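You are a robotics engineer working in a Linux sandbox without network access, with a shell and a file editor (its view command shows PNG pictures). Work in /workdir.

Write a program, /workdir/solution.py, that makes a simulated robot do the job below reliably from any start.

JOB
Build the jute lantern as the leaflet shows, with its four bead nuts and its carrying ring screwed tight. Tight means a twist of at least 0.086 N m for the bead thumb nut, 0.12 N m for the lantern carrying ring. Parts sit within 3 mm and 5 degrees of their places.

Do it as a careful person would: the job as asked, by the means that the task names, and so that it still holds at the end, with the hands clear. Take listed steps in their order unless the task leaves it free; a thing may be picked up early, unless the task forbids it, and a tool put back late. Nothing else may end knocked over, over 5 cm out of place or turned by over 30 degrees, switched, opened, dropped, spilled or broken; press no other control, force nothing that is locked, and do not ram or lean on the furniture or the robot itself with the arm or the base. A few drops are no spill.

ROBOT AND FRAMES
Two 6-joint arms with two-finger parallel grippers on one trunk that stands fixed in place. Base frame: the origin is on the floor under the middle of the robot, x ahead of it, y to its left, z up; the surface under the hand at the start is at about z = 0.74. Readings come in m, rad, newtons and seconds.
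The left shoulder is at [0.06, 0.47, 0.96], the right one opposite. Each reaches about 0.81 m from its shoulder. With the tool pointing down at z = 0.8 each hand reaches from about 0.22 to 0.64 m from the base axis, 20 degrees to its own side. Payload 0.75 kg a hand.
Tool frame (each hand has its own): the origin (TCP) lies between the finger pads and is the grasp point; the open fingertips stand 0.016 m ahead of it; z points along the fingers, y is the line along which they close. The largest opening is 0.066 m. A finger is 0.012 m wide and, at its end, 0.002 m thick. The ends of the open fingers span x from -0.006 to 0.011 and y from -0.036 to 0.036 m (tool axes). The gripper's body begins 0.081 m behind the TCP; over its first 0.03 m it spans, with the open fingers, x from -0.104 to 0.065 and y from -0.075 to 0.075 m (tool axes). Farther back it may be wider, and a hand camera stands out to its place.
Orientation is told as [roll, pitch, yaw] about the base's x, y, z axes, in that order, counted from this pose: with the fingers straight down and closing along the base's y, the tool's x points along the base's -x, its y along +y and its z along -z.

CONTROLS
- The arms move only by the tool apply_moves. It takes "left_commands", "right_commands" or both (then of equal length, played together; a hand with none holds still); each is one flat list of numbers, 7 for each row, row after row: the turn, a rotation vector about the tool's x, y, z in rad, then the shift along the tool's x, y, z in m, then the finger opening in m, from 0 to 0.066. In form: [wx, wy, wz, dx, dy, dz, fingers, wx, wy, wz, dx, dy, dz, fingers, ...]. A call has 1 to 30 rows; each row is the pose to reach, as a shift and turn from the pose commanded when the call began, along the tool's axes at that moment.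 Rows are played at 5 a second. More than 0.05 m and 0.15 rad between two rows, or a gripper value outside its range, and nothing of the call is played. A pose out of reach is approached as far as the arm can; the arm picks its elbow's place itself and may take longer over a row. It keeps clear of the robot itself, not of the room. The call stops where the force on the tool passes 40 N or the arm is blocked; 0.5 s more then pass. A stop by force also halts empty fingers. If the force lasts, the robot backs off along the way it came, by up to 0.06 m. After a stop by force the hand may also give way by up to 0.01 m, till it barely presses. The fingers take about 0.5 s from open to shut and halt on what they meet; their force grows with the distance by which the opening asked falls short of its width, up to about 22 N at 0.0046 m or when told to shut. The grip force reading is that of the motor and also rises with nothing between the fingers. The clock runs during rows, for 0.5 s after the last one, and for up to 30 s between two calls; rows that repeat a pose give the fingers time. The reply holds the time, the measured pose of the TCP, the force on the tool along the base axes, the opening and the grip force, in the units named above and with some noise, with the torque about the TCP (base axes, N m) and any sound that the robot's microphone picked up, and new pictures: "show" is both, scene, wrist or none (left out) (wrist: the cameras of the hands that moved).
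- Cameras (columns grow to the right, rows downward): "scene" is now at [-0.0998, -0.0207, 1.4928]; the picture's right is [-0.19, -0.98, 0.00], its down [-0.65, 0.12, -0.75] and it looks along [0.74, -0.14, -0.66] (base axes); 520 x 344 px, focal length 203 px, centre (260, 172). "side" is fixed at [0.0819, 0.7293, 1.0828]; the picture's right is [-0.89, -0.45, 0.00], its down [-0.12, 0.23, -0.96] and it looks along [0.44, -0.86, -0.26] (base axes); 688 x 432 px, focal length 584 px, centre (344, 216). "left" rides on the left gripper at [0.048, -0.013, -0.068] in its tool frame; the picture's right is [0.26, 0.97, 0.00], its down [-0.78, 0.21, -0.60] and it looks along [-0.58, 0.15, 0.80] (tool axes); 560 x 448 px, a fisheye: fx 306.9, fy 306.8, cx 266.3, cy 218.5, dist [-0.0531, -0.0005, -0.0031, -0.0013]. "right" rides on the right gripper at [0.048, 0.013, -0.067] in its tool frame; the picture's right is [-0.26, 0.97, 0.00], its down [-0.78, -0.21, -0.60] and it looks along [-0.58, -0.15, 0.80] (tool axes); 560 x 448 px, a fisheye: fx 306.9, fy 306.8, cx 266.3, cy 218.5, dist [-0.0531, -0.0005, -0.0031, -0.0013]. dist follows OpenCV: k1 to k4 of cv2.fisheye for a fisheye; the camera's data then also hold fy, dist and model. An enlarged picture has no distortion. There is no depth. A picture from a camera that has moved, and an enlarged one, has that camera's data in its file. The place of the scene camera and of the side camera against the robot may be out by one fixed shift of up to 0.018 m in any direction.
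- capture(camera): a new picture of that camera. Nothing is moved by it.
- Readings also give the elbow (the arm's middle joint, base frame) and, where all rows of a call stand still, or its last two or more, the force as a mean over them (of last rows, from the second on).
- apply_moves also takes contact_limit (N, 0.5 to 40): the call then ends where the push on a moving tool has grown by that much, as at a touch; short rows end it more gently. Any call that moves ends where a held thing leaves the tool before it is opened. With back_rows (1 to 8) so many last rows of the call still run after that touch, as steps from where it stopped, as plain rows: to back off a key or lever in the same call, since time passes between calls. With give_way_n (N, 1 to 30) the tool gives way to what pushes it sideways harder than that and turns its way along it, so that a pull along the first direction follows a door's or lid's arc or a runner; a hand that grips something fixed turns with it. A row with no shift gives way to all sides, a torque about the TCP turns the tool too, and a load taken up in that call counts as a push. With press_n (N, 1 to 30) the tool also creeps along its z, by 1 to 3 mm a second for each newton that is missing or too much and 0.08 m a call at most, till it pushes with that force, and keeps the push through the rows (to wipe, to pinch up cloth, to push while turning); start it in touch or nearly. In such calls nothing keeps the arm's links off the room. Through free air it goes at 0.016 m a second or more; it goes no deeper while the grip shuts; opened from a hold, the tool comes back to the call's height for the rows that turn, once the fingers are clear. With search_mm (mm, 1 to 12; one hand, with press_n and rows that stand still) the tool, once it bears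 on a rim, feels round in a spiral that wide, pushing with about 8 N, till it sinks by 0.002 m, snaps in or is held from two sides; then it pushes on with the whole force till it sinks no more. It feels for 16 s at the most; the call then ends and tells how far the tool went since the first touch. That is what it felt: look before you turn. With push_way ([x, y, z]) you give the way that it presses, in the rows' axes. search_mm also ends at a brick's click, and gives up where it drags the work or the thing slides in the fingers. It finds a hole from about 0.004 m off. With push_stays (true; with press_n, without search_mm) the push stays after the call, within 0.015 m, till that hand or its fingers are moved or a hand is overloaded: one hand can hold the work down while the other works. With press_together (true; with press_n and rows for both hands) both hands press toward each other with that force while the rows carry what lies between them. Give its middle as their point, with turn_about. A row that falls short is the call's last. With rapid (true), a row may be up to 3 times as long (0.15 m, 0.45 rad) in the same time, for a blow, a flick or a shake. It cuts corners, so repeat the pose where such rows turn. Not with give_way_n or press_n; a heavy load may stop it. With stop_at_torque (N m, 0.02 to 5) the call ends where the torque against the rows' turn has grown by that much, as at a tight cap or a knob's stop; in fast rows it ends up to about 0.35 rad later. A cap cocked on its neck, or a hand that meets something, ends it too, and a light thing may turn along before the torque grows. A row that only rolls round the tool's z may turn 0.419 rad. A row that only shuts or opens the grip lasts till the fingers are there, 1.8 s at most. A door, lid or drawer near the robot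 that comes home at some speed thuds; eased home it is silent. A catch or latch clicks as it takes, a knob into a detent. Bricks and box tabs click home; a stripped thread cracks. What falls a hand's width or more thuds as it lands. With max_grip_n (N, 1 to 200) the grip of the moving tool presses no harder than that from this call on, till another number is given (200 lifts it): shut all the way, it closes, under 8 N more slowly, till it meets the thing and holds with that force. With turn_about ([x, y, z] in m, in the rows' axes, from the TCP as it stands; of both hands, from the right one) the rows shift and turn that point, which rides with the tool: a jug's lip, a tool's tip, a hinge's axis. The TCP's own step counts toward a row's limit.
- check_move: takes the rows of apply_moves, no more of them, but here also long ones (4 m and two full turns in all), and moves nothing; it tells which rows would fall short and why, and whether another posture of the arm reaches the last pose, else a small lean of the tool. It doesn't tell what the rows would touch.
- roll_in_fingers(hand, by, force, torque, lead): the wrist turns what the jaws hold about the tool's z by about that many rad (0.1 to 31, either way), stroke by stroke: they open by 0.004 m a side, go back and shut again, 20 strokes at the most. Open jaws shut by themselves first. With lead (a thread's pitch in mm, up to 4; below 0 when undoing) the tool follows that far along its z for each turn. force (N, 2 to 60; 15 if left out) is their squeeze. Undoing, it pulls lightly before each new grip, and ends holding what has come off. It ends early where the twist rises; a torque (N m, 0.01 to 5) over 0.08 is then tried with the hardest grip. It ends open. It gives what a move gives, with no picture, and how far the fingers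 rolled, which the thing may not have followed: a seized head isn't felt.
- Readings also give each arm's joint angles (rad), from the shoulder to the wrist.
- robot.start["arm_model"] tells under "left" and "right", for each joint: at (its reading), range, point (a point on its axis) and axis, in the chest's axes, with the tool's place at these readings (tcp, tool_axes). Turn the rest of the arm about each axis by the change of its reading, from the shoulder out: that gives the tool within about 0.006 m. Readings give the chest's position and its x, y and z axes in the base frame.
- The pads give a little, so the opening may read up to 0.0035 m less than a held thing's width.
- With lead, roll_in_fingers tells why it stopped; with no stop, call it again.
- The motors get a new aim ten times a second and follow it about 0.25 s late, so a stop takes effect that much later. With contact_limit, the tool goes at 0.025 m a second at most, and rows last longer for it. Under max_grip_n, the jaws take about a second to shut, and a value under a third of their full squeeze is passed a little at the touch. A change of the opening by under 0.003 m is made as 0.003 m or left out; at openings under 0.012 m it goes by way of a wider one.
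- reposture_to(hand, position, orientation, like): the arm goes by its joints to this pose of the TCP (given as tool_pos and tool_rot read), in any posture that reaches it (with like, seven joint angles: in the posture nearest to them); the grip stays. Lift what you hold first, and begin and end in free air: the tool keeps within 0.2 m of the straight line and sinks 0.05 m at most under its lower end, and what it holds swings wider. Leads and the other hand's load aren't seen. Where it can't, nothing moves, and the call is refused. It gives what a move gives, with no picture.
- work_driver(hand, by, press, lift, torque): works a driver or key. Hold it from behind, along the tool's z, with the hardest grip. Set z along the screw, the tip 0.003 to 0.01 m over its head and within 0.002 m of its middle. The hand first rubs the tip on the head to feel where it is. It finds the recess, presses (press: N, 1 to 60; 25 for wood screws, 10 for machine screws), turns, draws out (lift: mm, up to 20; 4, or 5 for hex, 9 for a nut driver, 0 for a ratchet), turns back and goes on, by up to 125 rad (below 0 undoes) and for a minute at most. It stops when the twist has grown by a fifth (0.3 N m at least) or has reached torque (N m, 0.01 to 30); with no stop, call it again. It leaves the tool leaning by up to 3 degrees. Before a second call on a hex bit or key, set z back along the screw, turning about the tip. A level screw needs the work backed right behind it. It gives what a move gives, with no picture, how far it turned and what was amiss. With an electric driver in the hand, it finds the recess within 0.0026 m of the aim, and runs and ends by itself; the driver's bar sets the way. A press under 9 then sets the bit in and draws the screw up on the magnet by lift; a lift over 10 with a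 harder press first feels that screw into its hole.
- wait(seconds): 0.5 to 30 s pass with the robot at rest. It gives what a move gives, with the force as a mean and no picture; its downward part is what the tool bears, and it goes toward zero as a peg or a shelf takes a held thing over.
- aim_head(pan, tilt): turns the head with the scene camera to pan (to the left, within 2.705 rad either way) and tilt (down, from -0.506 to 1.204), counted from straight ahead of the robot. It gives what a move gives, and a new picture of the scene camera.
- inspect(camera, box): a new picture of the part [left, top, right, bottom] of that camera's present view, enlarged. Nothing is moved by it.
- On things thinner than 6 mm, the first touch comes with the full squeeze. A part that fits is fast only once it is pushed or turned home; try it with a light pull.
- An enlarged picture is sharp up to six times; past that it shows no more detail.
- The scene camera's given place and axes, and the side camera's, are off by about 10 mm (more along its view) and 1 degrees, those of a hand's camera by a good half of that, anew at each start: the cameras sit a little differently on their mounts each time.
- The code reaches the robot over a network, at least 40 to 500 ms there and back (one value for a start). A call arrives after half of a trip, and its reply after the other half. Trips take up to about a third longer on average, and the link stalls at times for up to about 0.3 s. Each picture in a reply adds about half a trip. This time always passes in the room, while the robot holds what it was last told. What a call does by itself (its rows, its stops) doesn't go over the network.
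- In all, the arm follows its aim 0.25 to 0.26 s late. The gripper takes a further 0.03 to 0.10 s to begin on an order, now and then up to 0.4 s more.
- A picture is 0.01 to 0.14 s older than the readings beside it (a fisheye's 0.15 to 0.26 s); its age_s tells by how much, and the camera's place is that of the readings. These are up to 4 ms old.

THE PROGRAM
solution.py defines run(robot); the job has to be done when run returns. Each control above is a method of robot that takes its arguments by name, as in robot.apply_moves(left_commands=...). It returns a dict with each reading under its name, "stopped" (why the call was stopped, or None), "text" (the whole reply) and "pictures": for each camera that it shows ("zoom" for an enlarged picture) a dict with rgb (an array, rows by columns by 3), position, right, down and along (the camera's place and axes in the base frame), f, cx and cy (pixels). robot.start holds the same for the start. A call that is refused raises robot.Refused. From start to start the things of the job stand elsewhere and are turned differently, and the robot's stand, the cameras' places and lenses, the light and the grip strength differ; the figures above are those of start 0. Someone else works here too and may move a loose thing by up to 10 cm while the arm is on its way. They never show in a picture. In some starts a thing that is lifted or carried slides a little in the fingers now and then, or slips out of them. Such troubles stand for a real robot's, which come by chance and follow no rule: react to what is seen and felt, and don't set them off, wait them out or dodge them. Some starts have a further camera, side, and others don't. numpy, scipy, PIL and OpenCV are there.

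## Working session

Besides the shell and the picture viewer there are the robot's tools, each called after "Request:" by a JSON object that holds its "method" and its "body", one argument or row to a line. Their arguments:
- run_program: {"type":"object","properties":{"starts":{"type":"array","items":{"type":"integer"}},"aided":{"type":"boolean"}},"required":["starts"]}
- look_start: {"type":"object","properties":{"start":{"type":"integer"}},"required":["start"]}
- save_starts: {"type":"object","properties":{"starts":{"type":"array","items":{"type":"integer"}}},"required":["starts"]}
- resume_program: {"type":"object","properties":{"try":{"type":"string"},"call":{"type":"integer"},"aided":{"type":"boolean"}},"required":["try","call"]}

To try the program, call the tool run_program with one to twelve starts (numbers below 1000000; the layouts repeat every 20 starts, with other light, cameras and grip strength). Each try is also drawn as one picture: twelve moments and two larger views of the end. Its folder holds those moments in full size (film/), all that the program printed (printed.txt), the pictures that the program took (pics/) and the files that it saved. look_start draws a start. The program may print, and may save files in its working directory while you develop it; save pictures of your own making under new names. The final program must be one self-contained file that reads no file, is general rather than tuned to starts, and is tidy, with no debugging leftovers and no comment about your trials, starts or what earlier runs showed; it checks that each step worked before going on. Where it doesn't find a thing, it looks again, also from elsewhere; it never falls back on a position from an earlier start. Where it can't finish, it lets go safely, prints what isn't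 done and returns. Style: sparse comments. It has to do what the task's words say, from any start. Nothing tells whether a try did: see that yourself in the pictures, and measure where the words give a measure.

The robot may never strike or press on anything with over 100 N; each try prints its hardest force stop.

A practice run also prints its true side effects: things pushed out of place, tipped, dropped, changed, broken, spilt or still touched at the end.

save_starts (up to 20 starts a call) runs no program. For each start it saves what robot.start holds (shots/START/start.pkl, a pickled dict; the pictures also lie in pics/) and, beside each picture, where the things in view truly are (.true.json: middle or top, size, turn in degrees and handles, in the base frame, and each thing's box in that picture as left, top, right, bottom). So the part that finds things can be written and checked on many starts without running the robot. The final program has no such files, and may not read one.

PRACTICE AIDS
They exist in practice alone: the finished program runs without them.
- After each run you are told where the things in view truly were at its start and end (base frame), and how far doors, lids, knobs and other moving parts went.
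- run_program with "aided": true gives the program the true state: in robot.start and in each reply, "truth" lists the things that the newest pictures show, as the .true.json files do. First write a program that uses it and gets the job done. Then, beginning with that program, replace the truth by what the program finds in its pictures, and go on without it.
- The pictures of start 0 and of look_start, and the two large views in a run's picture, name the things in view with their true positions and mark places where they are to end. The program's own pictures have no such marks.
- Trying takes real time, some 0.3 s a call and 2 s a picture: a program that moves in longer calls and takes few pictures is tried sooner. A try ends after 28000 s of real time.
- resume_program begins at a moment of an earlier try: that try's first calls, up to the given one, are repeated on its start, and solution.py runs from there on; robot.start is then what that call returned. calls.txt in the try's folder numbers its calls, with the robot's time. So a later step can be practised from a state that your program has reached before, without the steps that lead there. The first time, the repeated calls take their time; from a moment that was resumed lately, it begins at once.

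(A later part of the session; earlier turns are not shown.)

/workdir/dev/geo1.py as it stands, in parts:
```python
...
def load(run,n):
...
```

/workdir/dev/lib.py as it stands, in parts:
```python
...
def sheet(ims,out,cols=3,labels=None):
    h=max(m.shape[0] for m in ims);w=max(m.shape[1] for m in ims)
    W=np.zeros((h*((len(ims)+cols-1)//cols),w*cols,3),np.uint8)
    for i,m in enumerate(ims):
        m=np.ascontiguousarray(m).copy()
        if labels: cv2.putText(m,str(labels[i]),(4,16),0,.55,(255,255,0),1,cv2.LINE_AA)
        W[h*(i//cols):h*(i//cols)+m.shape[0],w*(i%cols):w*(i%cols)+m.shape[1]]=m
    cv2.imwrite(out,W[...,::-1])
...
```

View /tmp/a.png

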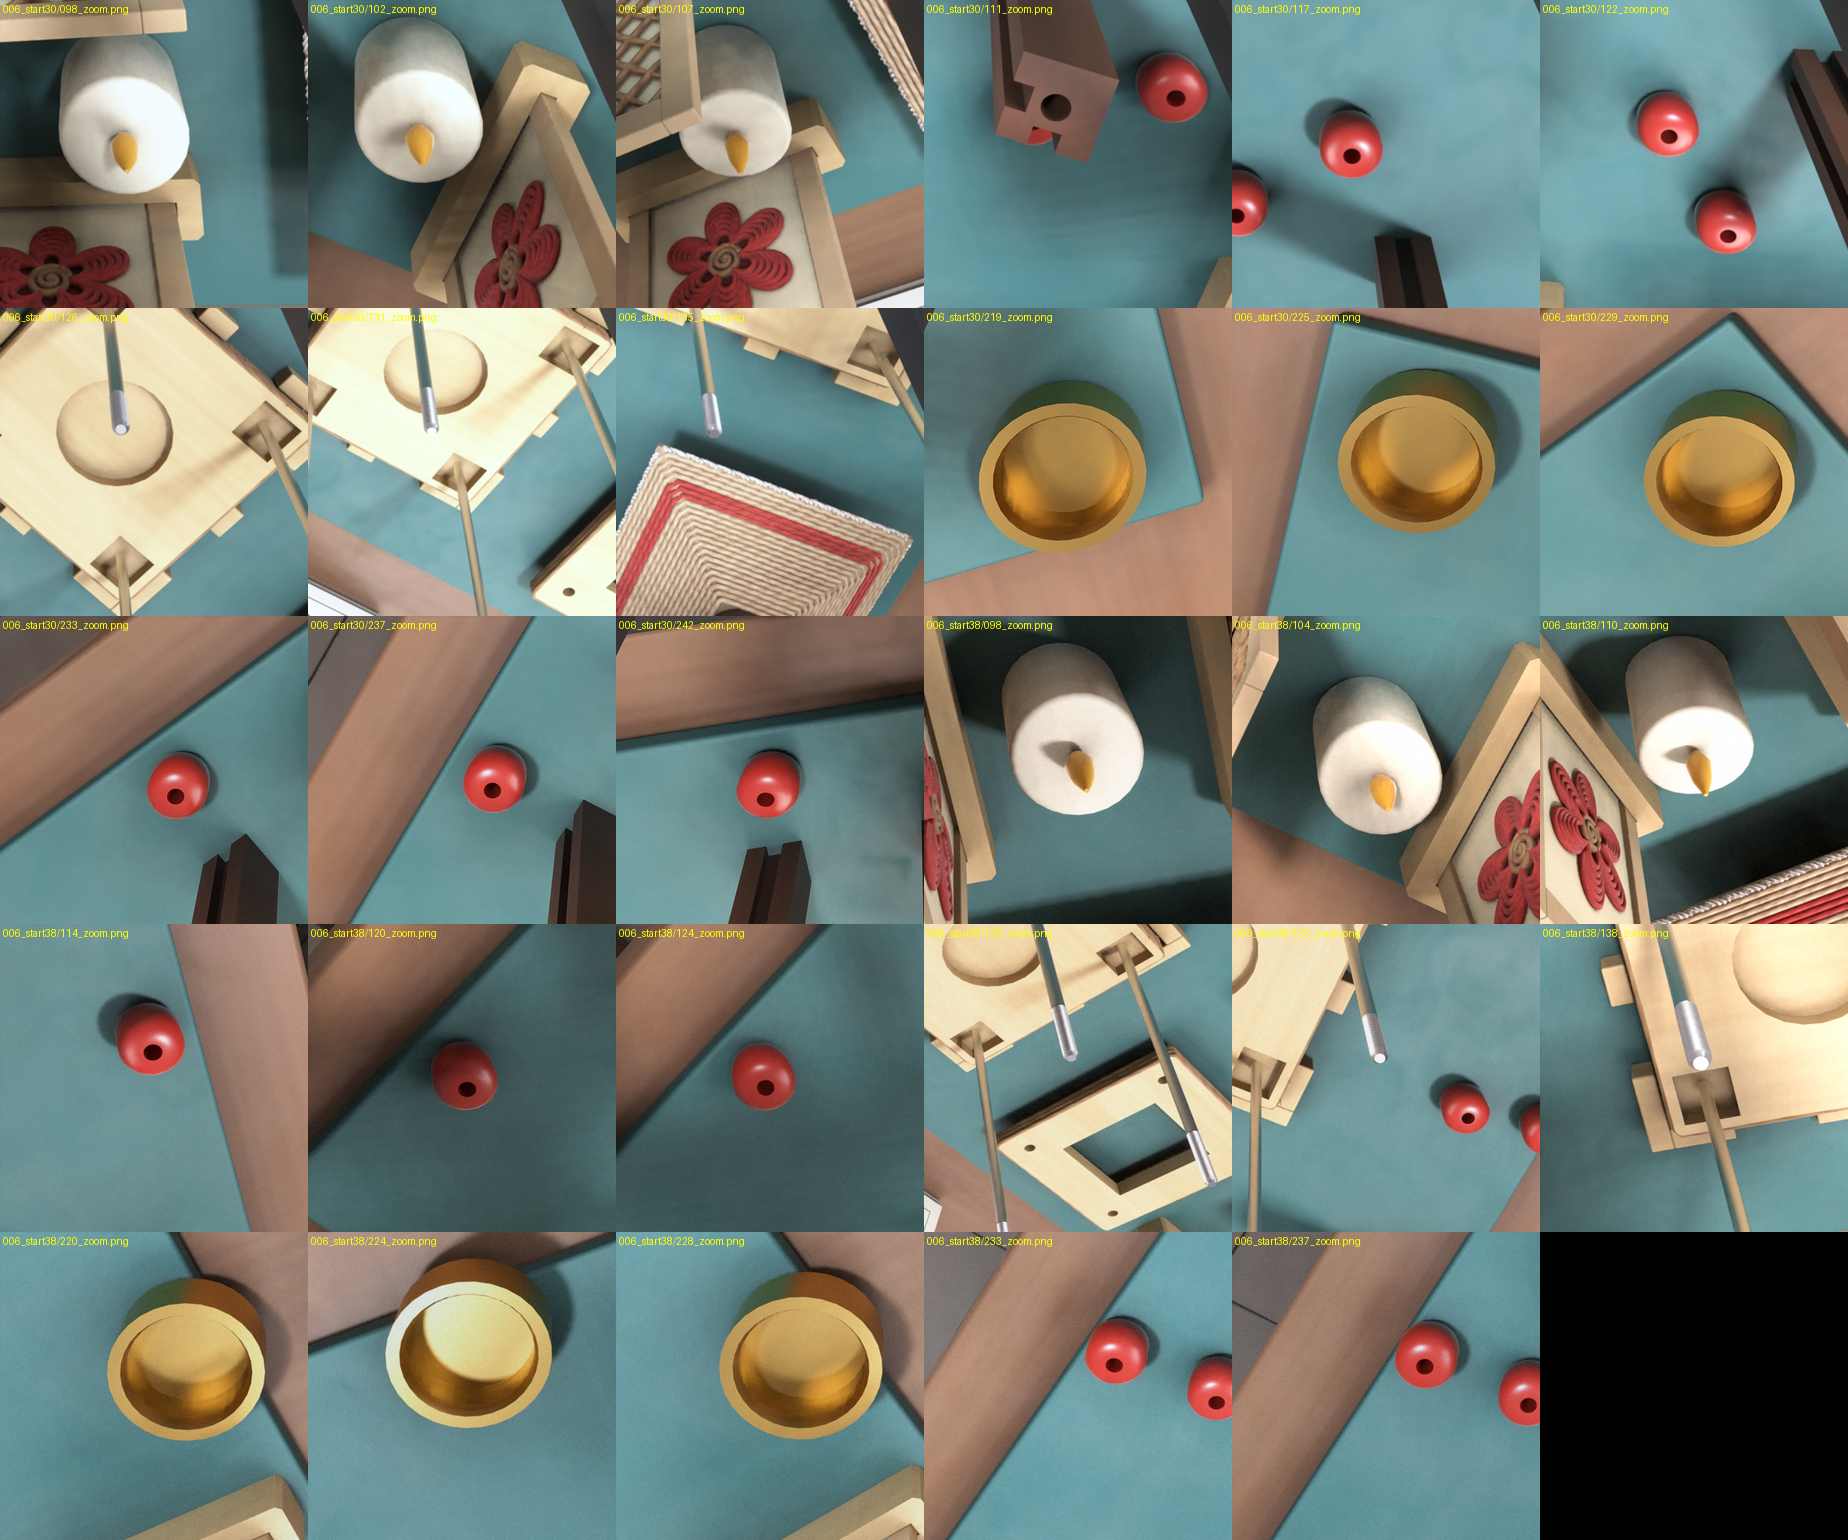

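Request:
{"method": "run_program", "body": {
  "starts": [20,21]
}}

```text
start 20: the program ran to its end; ended at 203 s after 136 calls; force stops 0; side effects: none; picture: runs/007_start20/film.png
truly, at the start (base frame, m): brass candle socket middle [0.438, 0.308, 0.758], turned 70.0 degrees; battery candle middle [0.337, -0.33, 0.777], turned -174.0 degrees; grooved lantern post middle [0.375, 0.155, 0.802], turned 90.0 degrees; grooved lantern post middle [0.375, 0.09, 0.802], turned 180.0 degrees; grooved lantern post middle [0.375, -0.18, 0.802], turned 90.0 degrees; grooved lantern post middle [0.375, -0.245, 0.802], turned 180.0 degrees; rosette panel middle [0.485, 0.29, 0.8], turned -90.0 degrees; rosette panel middle [0.585, -0.38, 0.8], turned -90.0 degrees; lattice panel middle [0.485, -0.38, 0.8], turned -90.0 degrees; lattice panel middle [0.585, 0.29, 0.8], turned -90.0 degrees; lantern top plate middle [0.54, 0.145, 0.761], turned -90.0 degrees; lantern roof middle [0.54, -0.235, 0.787], turned -90.0 degrees; bead thumb nut middle [0.337, -0.248, 0.756], turned 143.0 degrees; bead thumb nut middle [0.323, 0.111, 0.756], turned 65.0 degrees; bead thumb nut middle [0.307, -0.171, 0.752], turned 49.0 degrees; bead thumb nut middle [0.339, -0.104, 0.756], turned 103.0 degrees
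truly, at the end (base frame, m): brass candle socket middle [0.438, 0.308, 0.758], turned 70.0 degrees; battery candle middle [0.337, -0.33, 0.777], turned -174.0 degrees; grooved lantern post middle [0.375, 0.155, 0.802], turned 90.0 degrees; grooved lantern post middle [0.375, 0.09, 0.802], turned 180.0 degrees; grooved lantern post middle [0.375, -0.18, 0.802], turned 90.0 degrees; grooved lantern post middle [0.375, -0.245, 0.802], turned 180.0 degrees; rosette panel middle [0.485, 0.29, 0.8], turned -90.0 degrees; rosette panel middle [0.585, -0.38, 0.8], turned -90.0 degrees; lattice panel middle [0.485, -0.38, 0.8], turned -90.0 degrees; lattice panel middle [0.585, 0.29, 0.8], turned -90.0 degrees; lantern top plate middle [0.54, 0.145, 0.761], turned -90.0 degrees; lantern roof middle [0.54, -0.235, 0.787], turned -90.0 degrees; bead thumb nut middle [0.337, -0.248, 0.756], turned 143.0 degrees; bead thumb nut middle [0.323, 0.111, 0.756], turned 64.0 degrees; bead thumb nut middle [0.307, -0.171, 0.752], turned 49.0 degrees; bead thumb nut middle [0.339, -0.104, 0.756], turned 103.0 degrees
robot 203.3 136

start 21: the program ran to its end; ended at 206 s after 139 calls; force stops 0; side effects: none; picture: runs/007_start21/film.png
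truly, at the start (base frame, m): brass candle socket middle [0.478, 0.235, 0.758], turned -5.0 degrees; battery candle middle [0.479, -0.422, 0.777], turned 36.0 degrees; grooved lantern post middle [0.425, 0.155, 0.802], turned 90.0 degrees; grooved lantern post middle [0.425, 0.09, 0.802], turned 180.0 degrees; grooved lantern post middle [0.425, -0.18, 0.802], turned 90.0 degrees; grooved lantern post middle [0.425, -0.245, 0.802], turned 180.0 degrees; rosette panel middle [0.535, 0.29, 0.8], turned -90.0 degrees; rosette panel middle [0.635, -0.38, 0.8], turned -90.0 degrees; lattice panel middle [0.535, -0.38, 0.8], turned -90.0 degrees; lattice panel middle [0.635, 0.29, 0.8], turned -90.0 degrees; lantern top plate middle [0.59, 0.145, 0.761], turned -90.0 degrees; lantern roof middle [0.579, -0.22, 0.787], turned -73.0 degrees; bead thumb nut middle [0.356, 0.261, 0.752], turned 158.0 degrees; bead thumb nut middle [0.368, -0.042, 0.756], turned -43.0 degrees; bead thumb nut middle [0.38, 0.18, 0.756], turned 96.0 degrees; bead thumb nut middle [0.347, -0.162, 0.75], turned -97.0 degrees
truly, at the end (base frame, m): brass candle socket middle [0.478, 0.235, 0.758], turned -5.0 degrees; battery candle middle [0.479, -0.422, 0.777], turned 36.0 degrees; grooved lantern post middle [0.425, 0.155, 0.802], turned 90.0 degrees; grooved lantern post middle [0.425, 0.09, 0.802], turned 180.0 degrees; grooved lantern post middle [0.425, -0.18, 0.802], turned 90.0 degrees; grooved lantern post middle [0.425, -0.245, 0.802], turned 180.0 degrees; rosette panel middle [0.535, 0.29, 0.8], turned -90.0 degrees; rosette panel middle [0.635, -0.38, 0.8], turned -90.0 degrees; lattice panel middle [0.535, -0.38, 0.8], turned -90.0 degrees; lattice panel middle [0.635,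 0.29, 0.8], turned -90.0 degrees; lantern top plate middle [0.59, 0.145, 0.761], turned -90.0 degrees; lantern roof middle [0.579, -0.22, 0.787], turned -73.0 degrees; bead thumb nut middle [0.357, 0.261, 0.752], turned 158.0 degrees; bead thumb nut middle [0.368, -0.042, 0.756], turned -43.0 degrees; bead thumb nut middle [0.38, 0.18, 0.756], turned 96.0 degrees; bead thumb nut middle [0.347, -0.162, 0.75], turned -97.0 degrees
robot 205.8 139
```

```bash
cd /workdir; cat > dev/fr3.py <<'E'
import sys,pickle,numpy as np
sys.path.insert(0,'/workdir/dev'); import k0
np.set_printoptions(precision=1,suppress=True,linewidth=200)
h='right'
for run in sys.argv[1:]:
  L=pickle.load(open(f'/workdir/runs/{run}/log.pkl','rb')); q0=None; prev=None;last=None
  for tag,e in L:
    q=k0.ik(h,*e['meas'][h])
    if isinstance(tag,tuple):
        if q0 is None: q0=tag[1]; print(run,q0*57.3)
        if tag[0]=='press': print('press',(q-tag[1])*1e3,e['meas'][h][0]*1e3,e['cmd'][h][0][2]*1e3,e[h+'_ft_force'])
        elif tag[0] in('fine','fine-','rev','rev+'):
            if tag[0]!=last: print(tag[0])
            print('  ',(q-prev)*1e3,(q-tag[1])*1e3) if run.endswith('20') else 0
        else: print(tag[0],(q-tag[1])*1e3,(e['meas'][h][0]-e['cmd'][h][0])*1e3)
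        last=tag[0]
    prev=q
E
python dev/fr3.py 007_start20 007_start21
```

```text
007_start20 [ 43.3  19.7  83.7 -15.2  38.5  23.3]
arr [ -2.7   4.3   2.2 -10.3  -6.2   6.3] [ 2.2 -1.4 -2.3]
hold [ -1.9   5.5   4.3 -11.5  -5.1  10. ] [ 1.6 -1.6 -4. ]
hold [ -1.9   5.5   4.3 -11.5  -5.1  10. ] [ 1.6 -1.6 -4. ]
hold [ -1.9   5.5   4.3 -11.5  -5.1  10. ] [ 1.6 -1.6 -4. ]
fine
   [ 1.2  0.2  1.   1.6 -0.6  1.4] [ -1.7   4.7   4.3 -10.9  -6.7  10.3]
   [2.  1.3 3.  2.6 4.6 0.1] [-0.7  5.   6.2 -9.3 -3.   9.5]
   [ -0.7  -0.3   0.6  14.1  -2.  -13.1] [-2.5  3.8  5.8  3.8 -6.  -4.7]
   [0.3 1.7 0.3 0.4 7.6 0.2] [-3.2  4.5  5.1  3.2  0.6 -5.4]
   [ 0.6  2.6 -0.8 -0.8  0.4  2.1] [-3.6  6.1  3.3  1.4  0.  -4.3]
   [ 1.3  0.6 -0.2 -1.3 -0.   2. ] [-3.4  5.7  2.1 -0.8 -1.  -3.3]
   [ 0.6  0.6  0.4  3.5 -0.9  1. ] [-3.8  5.2  1.6  1.6 -2.9 -3.2]
   [ 0.9  0.7  1.8  3.5  5.2 -1.6] [-3.9  4.9  2.3  4.1  1.3 -5.8]
   [ 2.8  0.1  1.7 -5.5 -1.4  8.4] [-2.1  4.   3.  -2.4 -1.1  1.6]
   [-0.1  0.1  1.1 -0.4  1.1  0.5] [-3.2  3.1  3.1 -3.9 -1.1  1. ]
   [ 0.6  1.1  2.2  2.  -0.8  1.8] [-3.5  3.2  4.3 -2.9 -2.8  1.9]
   [ 1.2  0.3 -0.3  0.2  2.1  0.8] [-3.3  2.5  3.  -3.6 -1.7  1.7]
   [ 0.4  2.2 -0.5  0.4  0.3  0.4] [-3.9  3.7  1.5 -4.3 -2.5  1. ]
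   [ 1.9  0.1  5.  -0.6  0.2  6. ] [-3.   2.8  5.5 -5.9 -3.2  6. ]
   [-0.6  0.3  0.4  5.1 -0.  -3.5] [-4.6  2.1  4.9 -1.8 -4.2  1.5]
   [ 1.   3.4  0.3  4.7  3.6 -6.2] [-4.7  4.6  4.1  1.9 -1.7 -5.7]
   [ 1.8  4.3 -1.4 -0.1  6.9  1.3] [-3.8  7.9  1.7  0.7  4.2 -5.4]
   [ 1.   0.3  1.2 -2.2 -1.   3.6] [-3.8  7.2  1.9 -2.5  2.2 -2.8]
   [ 1.  -0.1 -0.7  8.9  2.6 -0.5] [-3.9  6.1  0.2  5.4  3.8 -4.3]
   [ 0.2 -0.1  0.6 -0.3 -0.4  0.4] [-4.7  4.9 -0.2  4.2  2.4 -4.9]
rev
   [0. 0. 0. 0. 0. 0.] [-3.7  8.9  1.8  5.7  3.9 -3.4]
   [ 0.3  0.1 -0.  -7.5 -0.   3.6] [-2.4 13.   3.8 -0.4  5.4  1.7]
   [ 0.1  0.1 -0.2  2.7 -0.7 -6.1] [-1.3 17.1  5.6  3.9  6.2 -2.9]
   [-0.7 -0.4  0.3 -3.2 -0.1 -0.5] [-1.  20.7  7.9  2.2  7.6 -1.9]
   [ 0.6  0.2  0.5 -5.6 -6.8  2.5] [ 0.7 24.9 10.4 -1.9  2.3  2.1]
   [-0.3  0.4 -0.6  0.1  1.3  0.4] [ 1.3 29.3 11.8 -0.3  5.2  4. ]
   [-2.2  0.3  0.   0.4 -9.2 -2.8] [ 0.2 33.6 13.8  1.6 -2.6  2.7]
   [-0.2  0.3 -2.3  1.1  2.9 -3.7] [ 1.  37.9 13.5  4.2  1.8  0.5]
   [-1.3 -1.4  0.3 -1.3 -1.8 -3.5] [ 0.7 40.5 15.9  4.5  1.5 -1.5]
   [-0.1  0.9 -3.6 -7.4  0.5  1.3] [ 1.6 45.4 14.3 -1.5  3.5  1.3]
   [-0.3 -3.  -3.6  0.6  1.3 -1.7] [ 2.3 46.4 12.7  0.6  6.3  1.1]
   [-2.7 -4.6 -1.   3.6 -0.5 -4.2] [ 0.7 45.8 13.7  5.7  7.3 -1.6]
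   [ 0.4 -3.2 -3.3 -3.1  0.1  3.3] [ 2.1 46.5 12.4  4.1  8.9  3.2]
   [-0.6 -5.6 -0.7  0.1 -1.  -0.8] [ 2.5 45.  13.7  5.7  9.4  3.9]
fine-
   [-0.6 -0.5 -5.5 -4.  -0.2  0.9] [ 2.9 45.5  9.2  2.8 10.1  5.8]
   [-0.3 -1.5 -0.5 -5.4 -0.9 -1.7] [ 3.6 45.   9.7 -1.7 10.2  5.1]
   [-2.5 -3.9 -0.3  0.4 -6.6 -0.6] [ 2.1 42.1 10.4 -0.2  4.6  5.5]
   [-2.2 -1.1  2.1 -1.2 -0.7 -0.5] [ 1.  42.  13.5 -0.5  4.9  6. ]
   [ -2.8   1.1  -4.9   7.5  -0.2 -10.1] [-0.8 44.1  9.6  8.   5.8 -3.1]
   [ 1.4 -3.  -1.  -9.8  1.3  2.8] [ 1.6 42.1  9.6 -0.8  8.1  0.7]
   [-1.4 -0.2  0.3  1.3 -0.5 -2.1] [ 1.2 42.9 10.9  1.5  8.6 -0.4]
   [ 0.2 -0.9  1.9 -1.7 -2.8  1.7] [ 2.4 43.1 13.8  0.8  6.8  2.3]
   [-1.6 -0.2 -1.2 -0.1 -3.9  0.2] [ 1.8 43.8 13.6  1.7  3.9  3.5]
   [-2.7 -2.4  0.   0.9 -2.1 -3.1] [ 0.1 42.4 14.6  3.6  2.8  1.4]
   [ 0.2 -1.1  0.9 -7.4  1.   0.7] [ 1.3 42.3 16.5 -2.8  4.8  3.1]
   [ 0.4  0.4 -3.9 -0.4  1.5  0. ] [ 2.7 43.7 13.6 -2.2  7.4  4.2]
   [-1.9 -1.1  0.2  1.9 -1.7 -1.5] [ 1.8 43.6 14.8  0.7  6.7  3.6]
   [-0.4 -6.6  1.5 -3.9 -3.4  3.6] [ 2.4 38.  17.3 -2.2  4.3  8.2]
   [-2.5  0.7 -2.8  3.2  1.3 -4.8] [ 0.9 39.7 15.5  2.   6.6  4.4]
   [-1.1 -0.4  0.1 -1.  -0.6 -4.5] [ 0.8 40.3 16.6  2.   7.   0.9]
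   [-0.7 -0.1 -2.8 -3.3 -0.4  2.4] [ 1.2 41.3 14.8 -0.3  7.6  4.4]
   [-1.  -2.1  0.9  2.6 -7.  -3.6] [ 1.1 40.2 16.7  3.4  1.5  1.7]
   [-0.2 -0.3  0.3 -3.1 -1.5  1.6] [ 1.9 40.9 18.   1.3  1.1  4.4]
   [-0.3 -2.7 -1.  -2.7  1.2 -0.1] [ 2.6 39.3 18.  -0.4  3.3  5.2]
rev+
   [ 0.1  0.7 -1.7 -0.8  1.2 -0.9] [ 1.7 35.9 14.3 -2.7  3.   2.8]
   [-0.5 -0.3  0.3  5.  -1.3 -2.1] [ 0.2 31.7 12.6  0.8  0.2 -0.8]
   [-1.1 -0.4  0.6  7.   1.4 -4.9] [-1.9 27.3 11.2  6.3  0.1 -7.2]
   [ 0.2 -0.3  1.4 -1.8 -2.9  1.7] [-2.7 23.  10.6  3.  -4.2 -7. ]
   [ 0.3  0.2 -0.4 -3.5  4.4 11. ] [-3.4 19.2  8.2 -2.  -1.3  2.5]
   [ 0.6  0.2  1.5 -1.7 -1.2  3.6] [-3.8 15.3  7.7 -5.2 -4.   4.6]
   [ 0.8  0.3 -0.1  7.7  3.2 -1.8] [-4.  11.7  5.6  1.  -2.3  1.2]
   [ 1.2  0.2  2.6 -0.6  1.5  2.6] [-3.8  7.9  6.2 -1.1 -2.2  2.3]
   [ 0.6 -0.2  2.2  1.8 -1.5  5.3] [-4.2  3.7  6.3 -0.8 -5.2  6.1]
   [ 1.4 -0.6  4.  -0.7 -0.1  2.2] [-3.8 -0.9  8.3 -3.  -6.8  6.8]
   [ 2.4  3.   4.4 -2.1  2.6  4.7] [-2.4 -1.9 10.7 -6.6 -5.7  9.9]
   [-0.8  5.4 -0.6  8.9  2.4 -9.8] [-4.1 -0.6  8.1  0.8 -4.8 -1.4]
   [ 1.5  5.8  1.1 -0.6  5.9  2.7] [-3.7  1.3  7.2 -1.3 -0.4 -0.2]
   [ 0.6  3.4 -1.7  5.3  3.3  0.4] [-4.1  0.7  3.5  2.5  1.4 -1.3]
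dith [-3.1 17.4 15.1  8.3  3.5 -8.3] [ -2.   -3.1 -16.9]
dith [-2.4 17.3 10.6  5.3  2.1 -1.8] [ -1.2  -2.2 -14.7]
dith [-3.4 21.5 12.8  5.   0.4 -3.8] [ -0.8  -2.6 -17.8]
dith [-2.1 20.1  9.3  1.   5.2 -1.7] [ -0.8  -2.5 -16. ]
dith [ -4.4  21.    9.2  10.5   1.  -11.3] [ -0.5  -2.2 -16.3]
dith [-2.8 16.7 18.5  6.3 -2.4 -3.1] [ -2.   -2.9 -17.1]
dith [-1.6 17.  10.5  1.8  2.1 -1.6] [ -1.1  -2.1 -14.4]
dith [-1.2 18.2  6.6  0.3 12.3  4.3] [ -1.3  -2.8 -14.6]
dith [-2.1 20.8 16.  -2.7 -1.8  7.6] [ -1.   -2.9 -18.2]
dith [-1.2 20.8 12.5  1.8  3.9  0.5] [ -1.6  -2.4 -17.6]
dith [-3.6 20.5 10.6  2.5 -0.4 -2.2] [ -0.2  -2.6 -16.1]
dith [-3.8 21.1  7.8  9.   1.5 -8.5] [ -0.3  -1.9 -15.8]
dith [ -1.8  20.2  12.2   9.3   2.8 -10.1] [ -2.   -1.9 -17.2]
dith [-3.5 23.8  8.7  6.1  3.2 -5.4] [ -0.4  -2.3 -17.8]
dith [-2.3 20.1  7.5  0.3  4.1 -2.4] [ -0.3  -2.3 -15.2]
dith [-2.8 20.7  8.6  2.7  3.2 -2.8] [ -0.5  -2.4 -15.9]
rep [-3.1  1.2  1.7 -1.6  2.8  2.4] [ 0.8 -2.1 -1.7]
rep [-6.1  1.5  4.1  5.4 -3.  -9.5] [ 1.4 -2.4 -2.4]
rep [-3.6  1.5  1.3  5.4  2.2 -5.7] [ 0.5 -1.6 -1.8]
rep [ -7.5   1.7   0.9   9.3  -3.1 -16.4] [ 2.1 -2.2 -1.3]
rep [-6.3 -0.2  5.7  3.2 -6.7 -8. ] [ 1.7 -2.5 -1.6]
rep [-7.4  0.6  9.5  5.2 -8.7 -8.9] [ 1.5 -3.1 -3.4]
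rep [ -7.1   1.4   4.6   4.6  -3.3 -14.2] [ 1.8 -3.  -2.5]
rep [-5.3  1.9  5.6  3.2 -1.2 -2.2] [ 0.9 -2.7 -3.4]
rep [-5.4  0.6  6.1  6.8 -2.3 -6.1] [ 0.6 -2.4 -2.8]
rep [-4.6  2.5  1.9  0.7 -4.9  4.3] [ 1.8 -1.5 -1.7]
press [-1.6 -0.2  8.4 -1.3  2.9  6.2] [374.9 -48.7 795.3] 798.0 [0.9, 1.1, 2.4]
press [-2.3 -0.4  8.9  1.9  3.   1.7] [374.9 -49.  793.2] 796.0 [0.7, -0.1, 3.2]
press [-2.7  0.5  9.4  4.2  3.2 -0.6] [374.7 -49.4 790.5] 794.0 [-1.0, -0.9, 3.1]
press [-2.5  0.6  9.3  0.8  1.7  2.8] [374.9 -49.1 788.7] 792.0 [0.1, 0.2, 2.3]
press [-2.6  0.8  7.4  3.6  5.3 -0.1] [375.  -49.2 786.8] 790.0 [1.1, 0.3, 3.3]
press [-1.8  1.9  8.1 -3.6  2.7  6.6] [375.  -49.  784.4] 788.0 [0.0, -1.1, 4.7]
press [-2.5  1.7  7.1  5.4  4.3 -3.5] [374.9 -49.  782.5] 786.0 [0.3, -0.9, 2.9]
press [-2.1  1.7  8.5 -1.2  1.8  4.2] [374.9 -49.  780.4] 784.0 [-0.9, -0.2, 3.2]
press [-2.5  0.9  7.4  2.4  4.5  2.8] [375.1 -49.1 778.9] 782.0 [0.2, 0.6, 3.4]
press [-2.2  2.4  8.1  2.5  3.   2.4] [374.7 -49.2 776. ] 780.0 [-0.4, -0.4, 2.4]
press [-1.7  2.2  6.8  1.5  5.2  3.5] [374.8 -49.  774.4] 778.0 [0.1, -0.8, 2.9]
press [-1.5  1.9  7.   1.3  5.4  2.1] [374.7 -49.  772.5] 776.0 [-0.7, -0.2, 3.3]
press [-2.6  0.2  8.6  2.6  2.7 -0.9] [375.  -49.1 771.1] 774.0 [-0.6, -0.8, 3.5]
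press [-2.2 -0.8  9.1  2.7  3.1 -0.8] [374.8 -49.1 769.4] 772.0 [-0.1, -0.9, 3.1]
press [-2.3 -2.2  9.2  4.8  4.3 -1.2] [374.8 -49.1 768. ] 770.0 [-0.2, -1.3, 5.0]
press [-1.8 -5.   9.3 -2.4  3.   5.7] [375.3 -48.4 767.7] 768.0 [-2.0, -4.1, 8.3]
press [-2.4 -9.1  9.6  2.5  2.6 -0.1] [375.7 -47.9 767.7] 766.0 [-2.7, -3.4, 9.1]
press [ -2.4 -13.1  10.4   2.4   1.6  -3. ] [376.  -47.3 767.7] 764.0 [-2.4, -5.2, 11.8]
press [ -1.7 -17.5  12.4  -6.3   1.5   7.4] [376.2 -47.1 767.6] 762.0 [-5.7, -8.3, 15.8]
press [ -1.2 -20.6  11.   -8.1   3.7  11.6] [376.7 -46.4 767.5] 760.0 [-5.2, -9.3, 17.5]
press [ -1.7 -24.4  10.   -2.7   4.6   4.4] [377.3 -45.7 767.7] 758.0 [-7.6, -10.4, 19.9]
press [ -2.  -27.3   8.3  -0.4   4.5   0.4] [378.  -44.7 767.7] 756.0 [-6.8, -11.5, 21.3]
007_start21 [ 45.9  18.2  81.9 -10.9  70.2  48.7]
arr [-5.7  0.3  1.7 -0.8 -5.8 -8.8] [ 2.4 -1.6 -0.5]
hold [-4.3  0.   4.4 -2.2 -5.3 -4.6] [ 1.6 -1.8 -1.2]
hold [-4.3  0.   4.4 -2.2 -5.3 -4.6] [ 1.6 -1.8 -1.2]
hold [-4.3  0.   4.4 -2.2 -5.3 -4.6] [ 1.6 -1.8 -1.2]
fine
rev
fine-
rev+
dith [-2.6 23.8  0.1  5.   6.9 -7.2] [ -0.6  -1.1 -11.8]
dith [ 0.6 22.8  4.2  5.5  4.  -1.7] [ -2.   -0.2 -12.6]
dith [-2.  27.4  5.8  7.4  2.3 -1.3] [ -1.5  -1.  -15.3]
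dith [ 1.2 24.9  0.3  4.3  7.8  1.7] [ -1.8   0.  -12.4]
dith [ 2.2 23.4  9.3  3.1  4.7  2.4] [ -3.2  -1.  -14.5]
dith [-0.5 24.6 10.5  0.9  0.2  2.1] [ -1.6  -1.8 -15.2]
dith [ 0.3 23.4 10.4  4.4 -4.   0.4] [ -1.8  -0.4 -14.7]
dith [-0.  22.   6.8  5.7  3.7  3.3] [ -2.3  -0.9 -13.1]
dith [-2.8 25.3  1.3  4.6  4.2 -3.3] [ -0.2  -1.  -12.8]
dith [-1.5 24.5 -1.4  2.9  4.1 -2.2] [  0.1  -0.3 -11.5]
dith [-2.4 24.5  3.9  2.8 -3.1  0.6] [  0.3  -0.5 -13. ]
dith [-0.8 20.9  7.1  0.2 -0.6  1.5] [ -0.7  -1.3 -12.3]
dith [-0.8 23.9 -2.8  2.8  5.1 -0.4] [ -0.    0.  -10.8]
dith [-2.6 20.2  4.3  4.1 -2.  -0.3] [  0.   -0.6 -11.2]
dith [-0.7 21.7 -0.1 -1.2  2.9  2.1] [  0.2  -0.6 -10.4]
dith [-3.8 21.4 -3.1  0.6  5.  -5.4] [ 1.3 -1.2 -9.4]
rep [-3.7  2.3  0.3  2.9 -5.8 -6. ] [ 1.5 -0.1 -1.1]
rep [-1.9  0.7  3.1  0.3 -1.2 -1.3] [ 0.2 -1.  -1.3]
rep [-5.8  0.8  4.3  1.2 -6.6 -8. ] [ 1.8 -1.7 -1.6]
rep [-3.6  6.1 -5.9  3.3  2.3 -1.6] [ 1.5 -0.1 -1.2]
rep [-5.   5.1 -2.3  5.5  0.3 -6.3] [ 1.3 -0.7 -1.9]
rep [-4.1  1.7  2.2  0.6 -1.7 -3.5] [ 1.1 -1.5 -1.5]
rep [-4.3  3.5  2.4  0.4 -5.1 -7.1] [ 1.6 -1.1 -2.3]
rep [-1.8  3.4  2.9  2.  -1.1  1.6] [-0.  -0.7 -2.6]
rep [-2.4  5.9  1.7  1.7 -2.4 -5.4] [ 0.6 -0.5 -3.4]
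rep [-4.9  7.  -6.9  2.3  3.5 -3.6] [ 2.1 -0.7 -1.3]
press [ 0.5 12.8 -6.8  0.6  9.1  2.3] [424.7 -41.1 792.5] 798.0 [0.1, -0.4, 3.6]
press [ 0.7  9.8 -7.3  0.1 10.7  2.6] [424.9 -40.8 792.3] 796.0 [1.6, 1.3, 3.4]
press [ 0.9  7.3 -1.7 -0.3  7.7  4.2] [424.3 -41.4 790.1] 794.0 [2.1, 1.3, 2.9]
press [0.3 7.4 0.5 0.  5.4 2.5] [424.3 -41.8 787.5] 792.0 [-0.6, -0.3, 3.6]
press [ 0.3  5.4 -2.   0.2  9.8  2.2] [424.5 -41.6 787.2] 790.0 [1.8, 0.7, 3.0]
press [ 0.8  6.7 -3.   0.1  9.6  2.8] [424.4 -41.3 784.8] 788.0 [0.6, 0.0, 2.7]
press [ 1.3 10.2 -2.5 -1.4 10.8  4.3] [423.7 -42.1 780.6] 786.0 [-3.7, -4.5, 1.9]
press [ 0.6  7.9 -4.2  0.6 11.5  2.2] [424.3 -41.5 780.4] 784.0 [0.3, -0.1, 3.9]
press [ 0.1  7.7 -2.2  1.7 13.6  1.1] [423.7 -42.4 777.8] 782.0 [-3.4, -1.8, 3.4]
press [ 0.7  4.5 -1.   0.1  9.8  2.7] [424.2 -41.6 777.4] 780.0 [0.1, 0.3, 2.7]
press [ 0.9  3.4 -0.5 -0.7  8.4  4.3] [424.4 -41.4 775.9] 778.0 [0.7, 1.2, 2.4]
press [ 1.   7.2 -3.6 -0.2  8.7  3.2] [424.5 -41.1 772.7] 776.0 [0.6, 1.1, 3.9]
press [ 0.  11.4 -2.8  1.9 11.5  1. ] [423.6 -42.5 768. ] 774.0 [-3.9, -5.2, 2.7]
press [ 0.5 10.9 -3.7  0.6 13.1  2.3] [423.6 -42.4 766.5] 772.0 [-3.2, -4.0, 2.8]
press [ 0.8  8.  -2.7  0.1 13.   2.8] [423.7 -42.2 765.8] 770.0 [-5.4, -5.6, 6.5]
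press [ 0.6  4.3 -2.5  0.5 13.4  3.2] [424.1 -41.8 765.8] 768.0 [-4.8, -6.0, 6.4]
press [ 0.7  1.4 -3.8  0.9 14.6  4. ] [424.5 -41.1 765.8] 766.0 [-4.3, -5.3, 8.0]
press [ 0.9 -1.9 -4.6  0.5 16.7  4.3] [424.8 -40.7 765.8] 764.0 [-6.1, -6.0, 9.4]
press [ 1.  -6.9 -1.5 -0.1 11.5  4.6] [425.4 -40.  765.9] 762.0 [-2.3, -2.5, 10.1]
press [  1.  -10.7  -0.9  -0.6  10.7   2.9] [425.9 -39.5 765.9] 760.0 [-4.0, -3.8, 12.5]
press [  0.1 -13.3  -2.2   1.1   9.3   0.8] [426.9 -38.7 765.8] 758.0 [-2.1, -2.8, 13.7]
press [  0.3 -16.9  -1.8   0.6  10.6   1.1] [427.1 -38.4 765.7] 756.0 [-4.3, -4.5, 16.8]
press [  0.8 -20.1  -3.1  -0.5  12.1   3.2] [427.5 -37.7 765.8] 754.0 [-4.1, -4.8, 17.7]
press [  0.9 -24.2  -2.1  -0.9  13.3   3.5] [427.7 -37.5 765.8] 752.0 [-4.3, -5.6, 18.0]
press [  0.8 -28.2  -1.4  -0.3  14.5   3.8] [427.9 -37.2 765.8] 750.0 [-7.3, -7.7, 20.5]
```

```bash
cd /workdir
python - <<'E'
exec(open('dev/lib.py').read())
L=pickle.load(open('runs/005_start10/log.pkl','rb')); ims=[]
for t,e in L:
    for c,p in e['pics'].items():
        if 'fing' in t or 'hand' in t: ims.append((255*(p['rgb']/255.)**.55).astype(np.uint8)); print(t,c,p['rgb'].shape,p['f'],p['cx'],p['cy'])
sheet([ims[i] for i in(8,9,13,15,1,3,5,7)],'/tmp/a.png',4)
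E
```

```text
hand:scene zoom (344, 520, 3) 935.1 260.0 172.0
hand:scene zoom (344, 520, 3) 1413.5 318.8 157.1
hand:scene zoom (344, 520, 3) 935.1 260.0 172.0
hand:scene zoom (344, 520, 3) 1413.5 319.4 157.8
hand:scene zoom (344, 520, 3) 935.1 260.0 172.0
hand:scene zoom (344, 520, 3) 1413.5 320.7 157.1
hand:scene zoom (344, 520, 3) 935.1 260.0 172.0
hand:scene zoom (344, 520, 3) 1413.5 324.4 158.4
fing right (448, 560, 3) 306.9 266.3 218.5
fing:right zoom (560, 560, 3) 540.0 270.3 371.4
fing right (448, 560, 3) 306.9 266.3 218.5
fing:right zoom (560, 560, 3) 540.0 270.3 371.4
fing right (448, 560, 3) 306.9 266.3 218.5
fing:right zoom (560, 560, 3) 540.0 270.3 371.4
fing right (448, 560, 3) 306.9 266.3 218.5
fing:right zoom (560, 560, 3) 540.0 270.3 371.4
```

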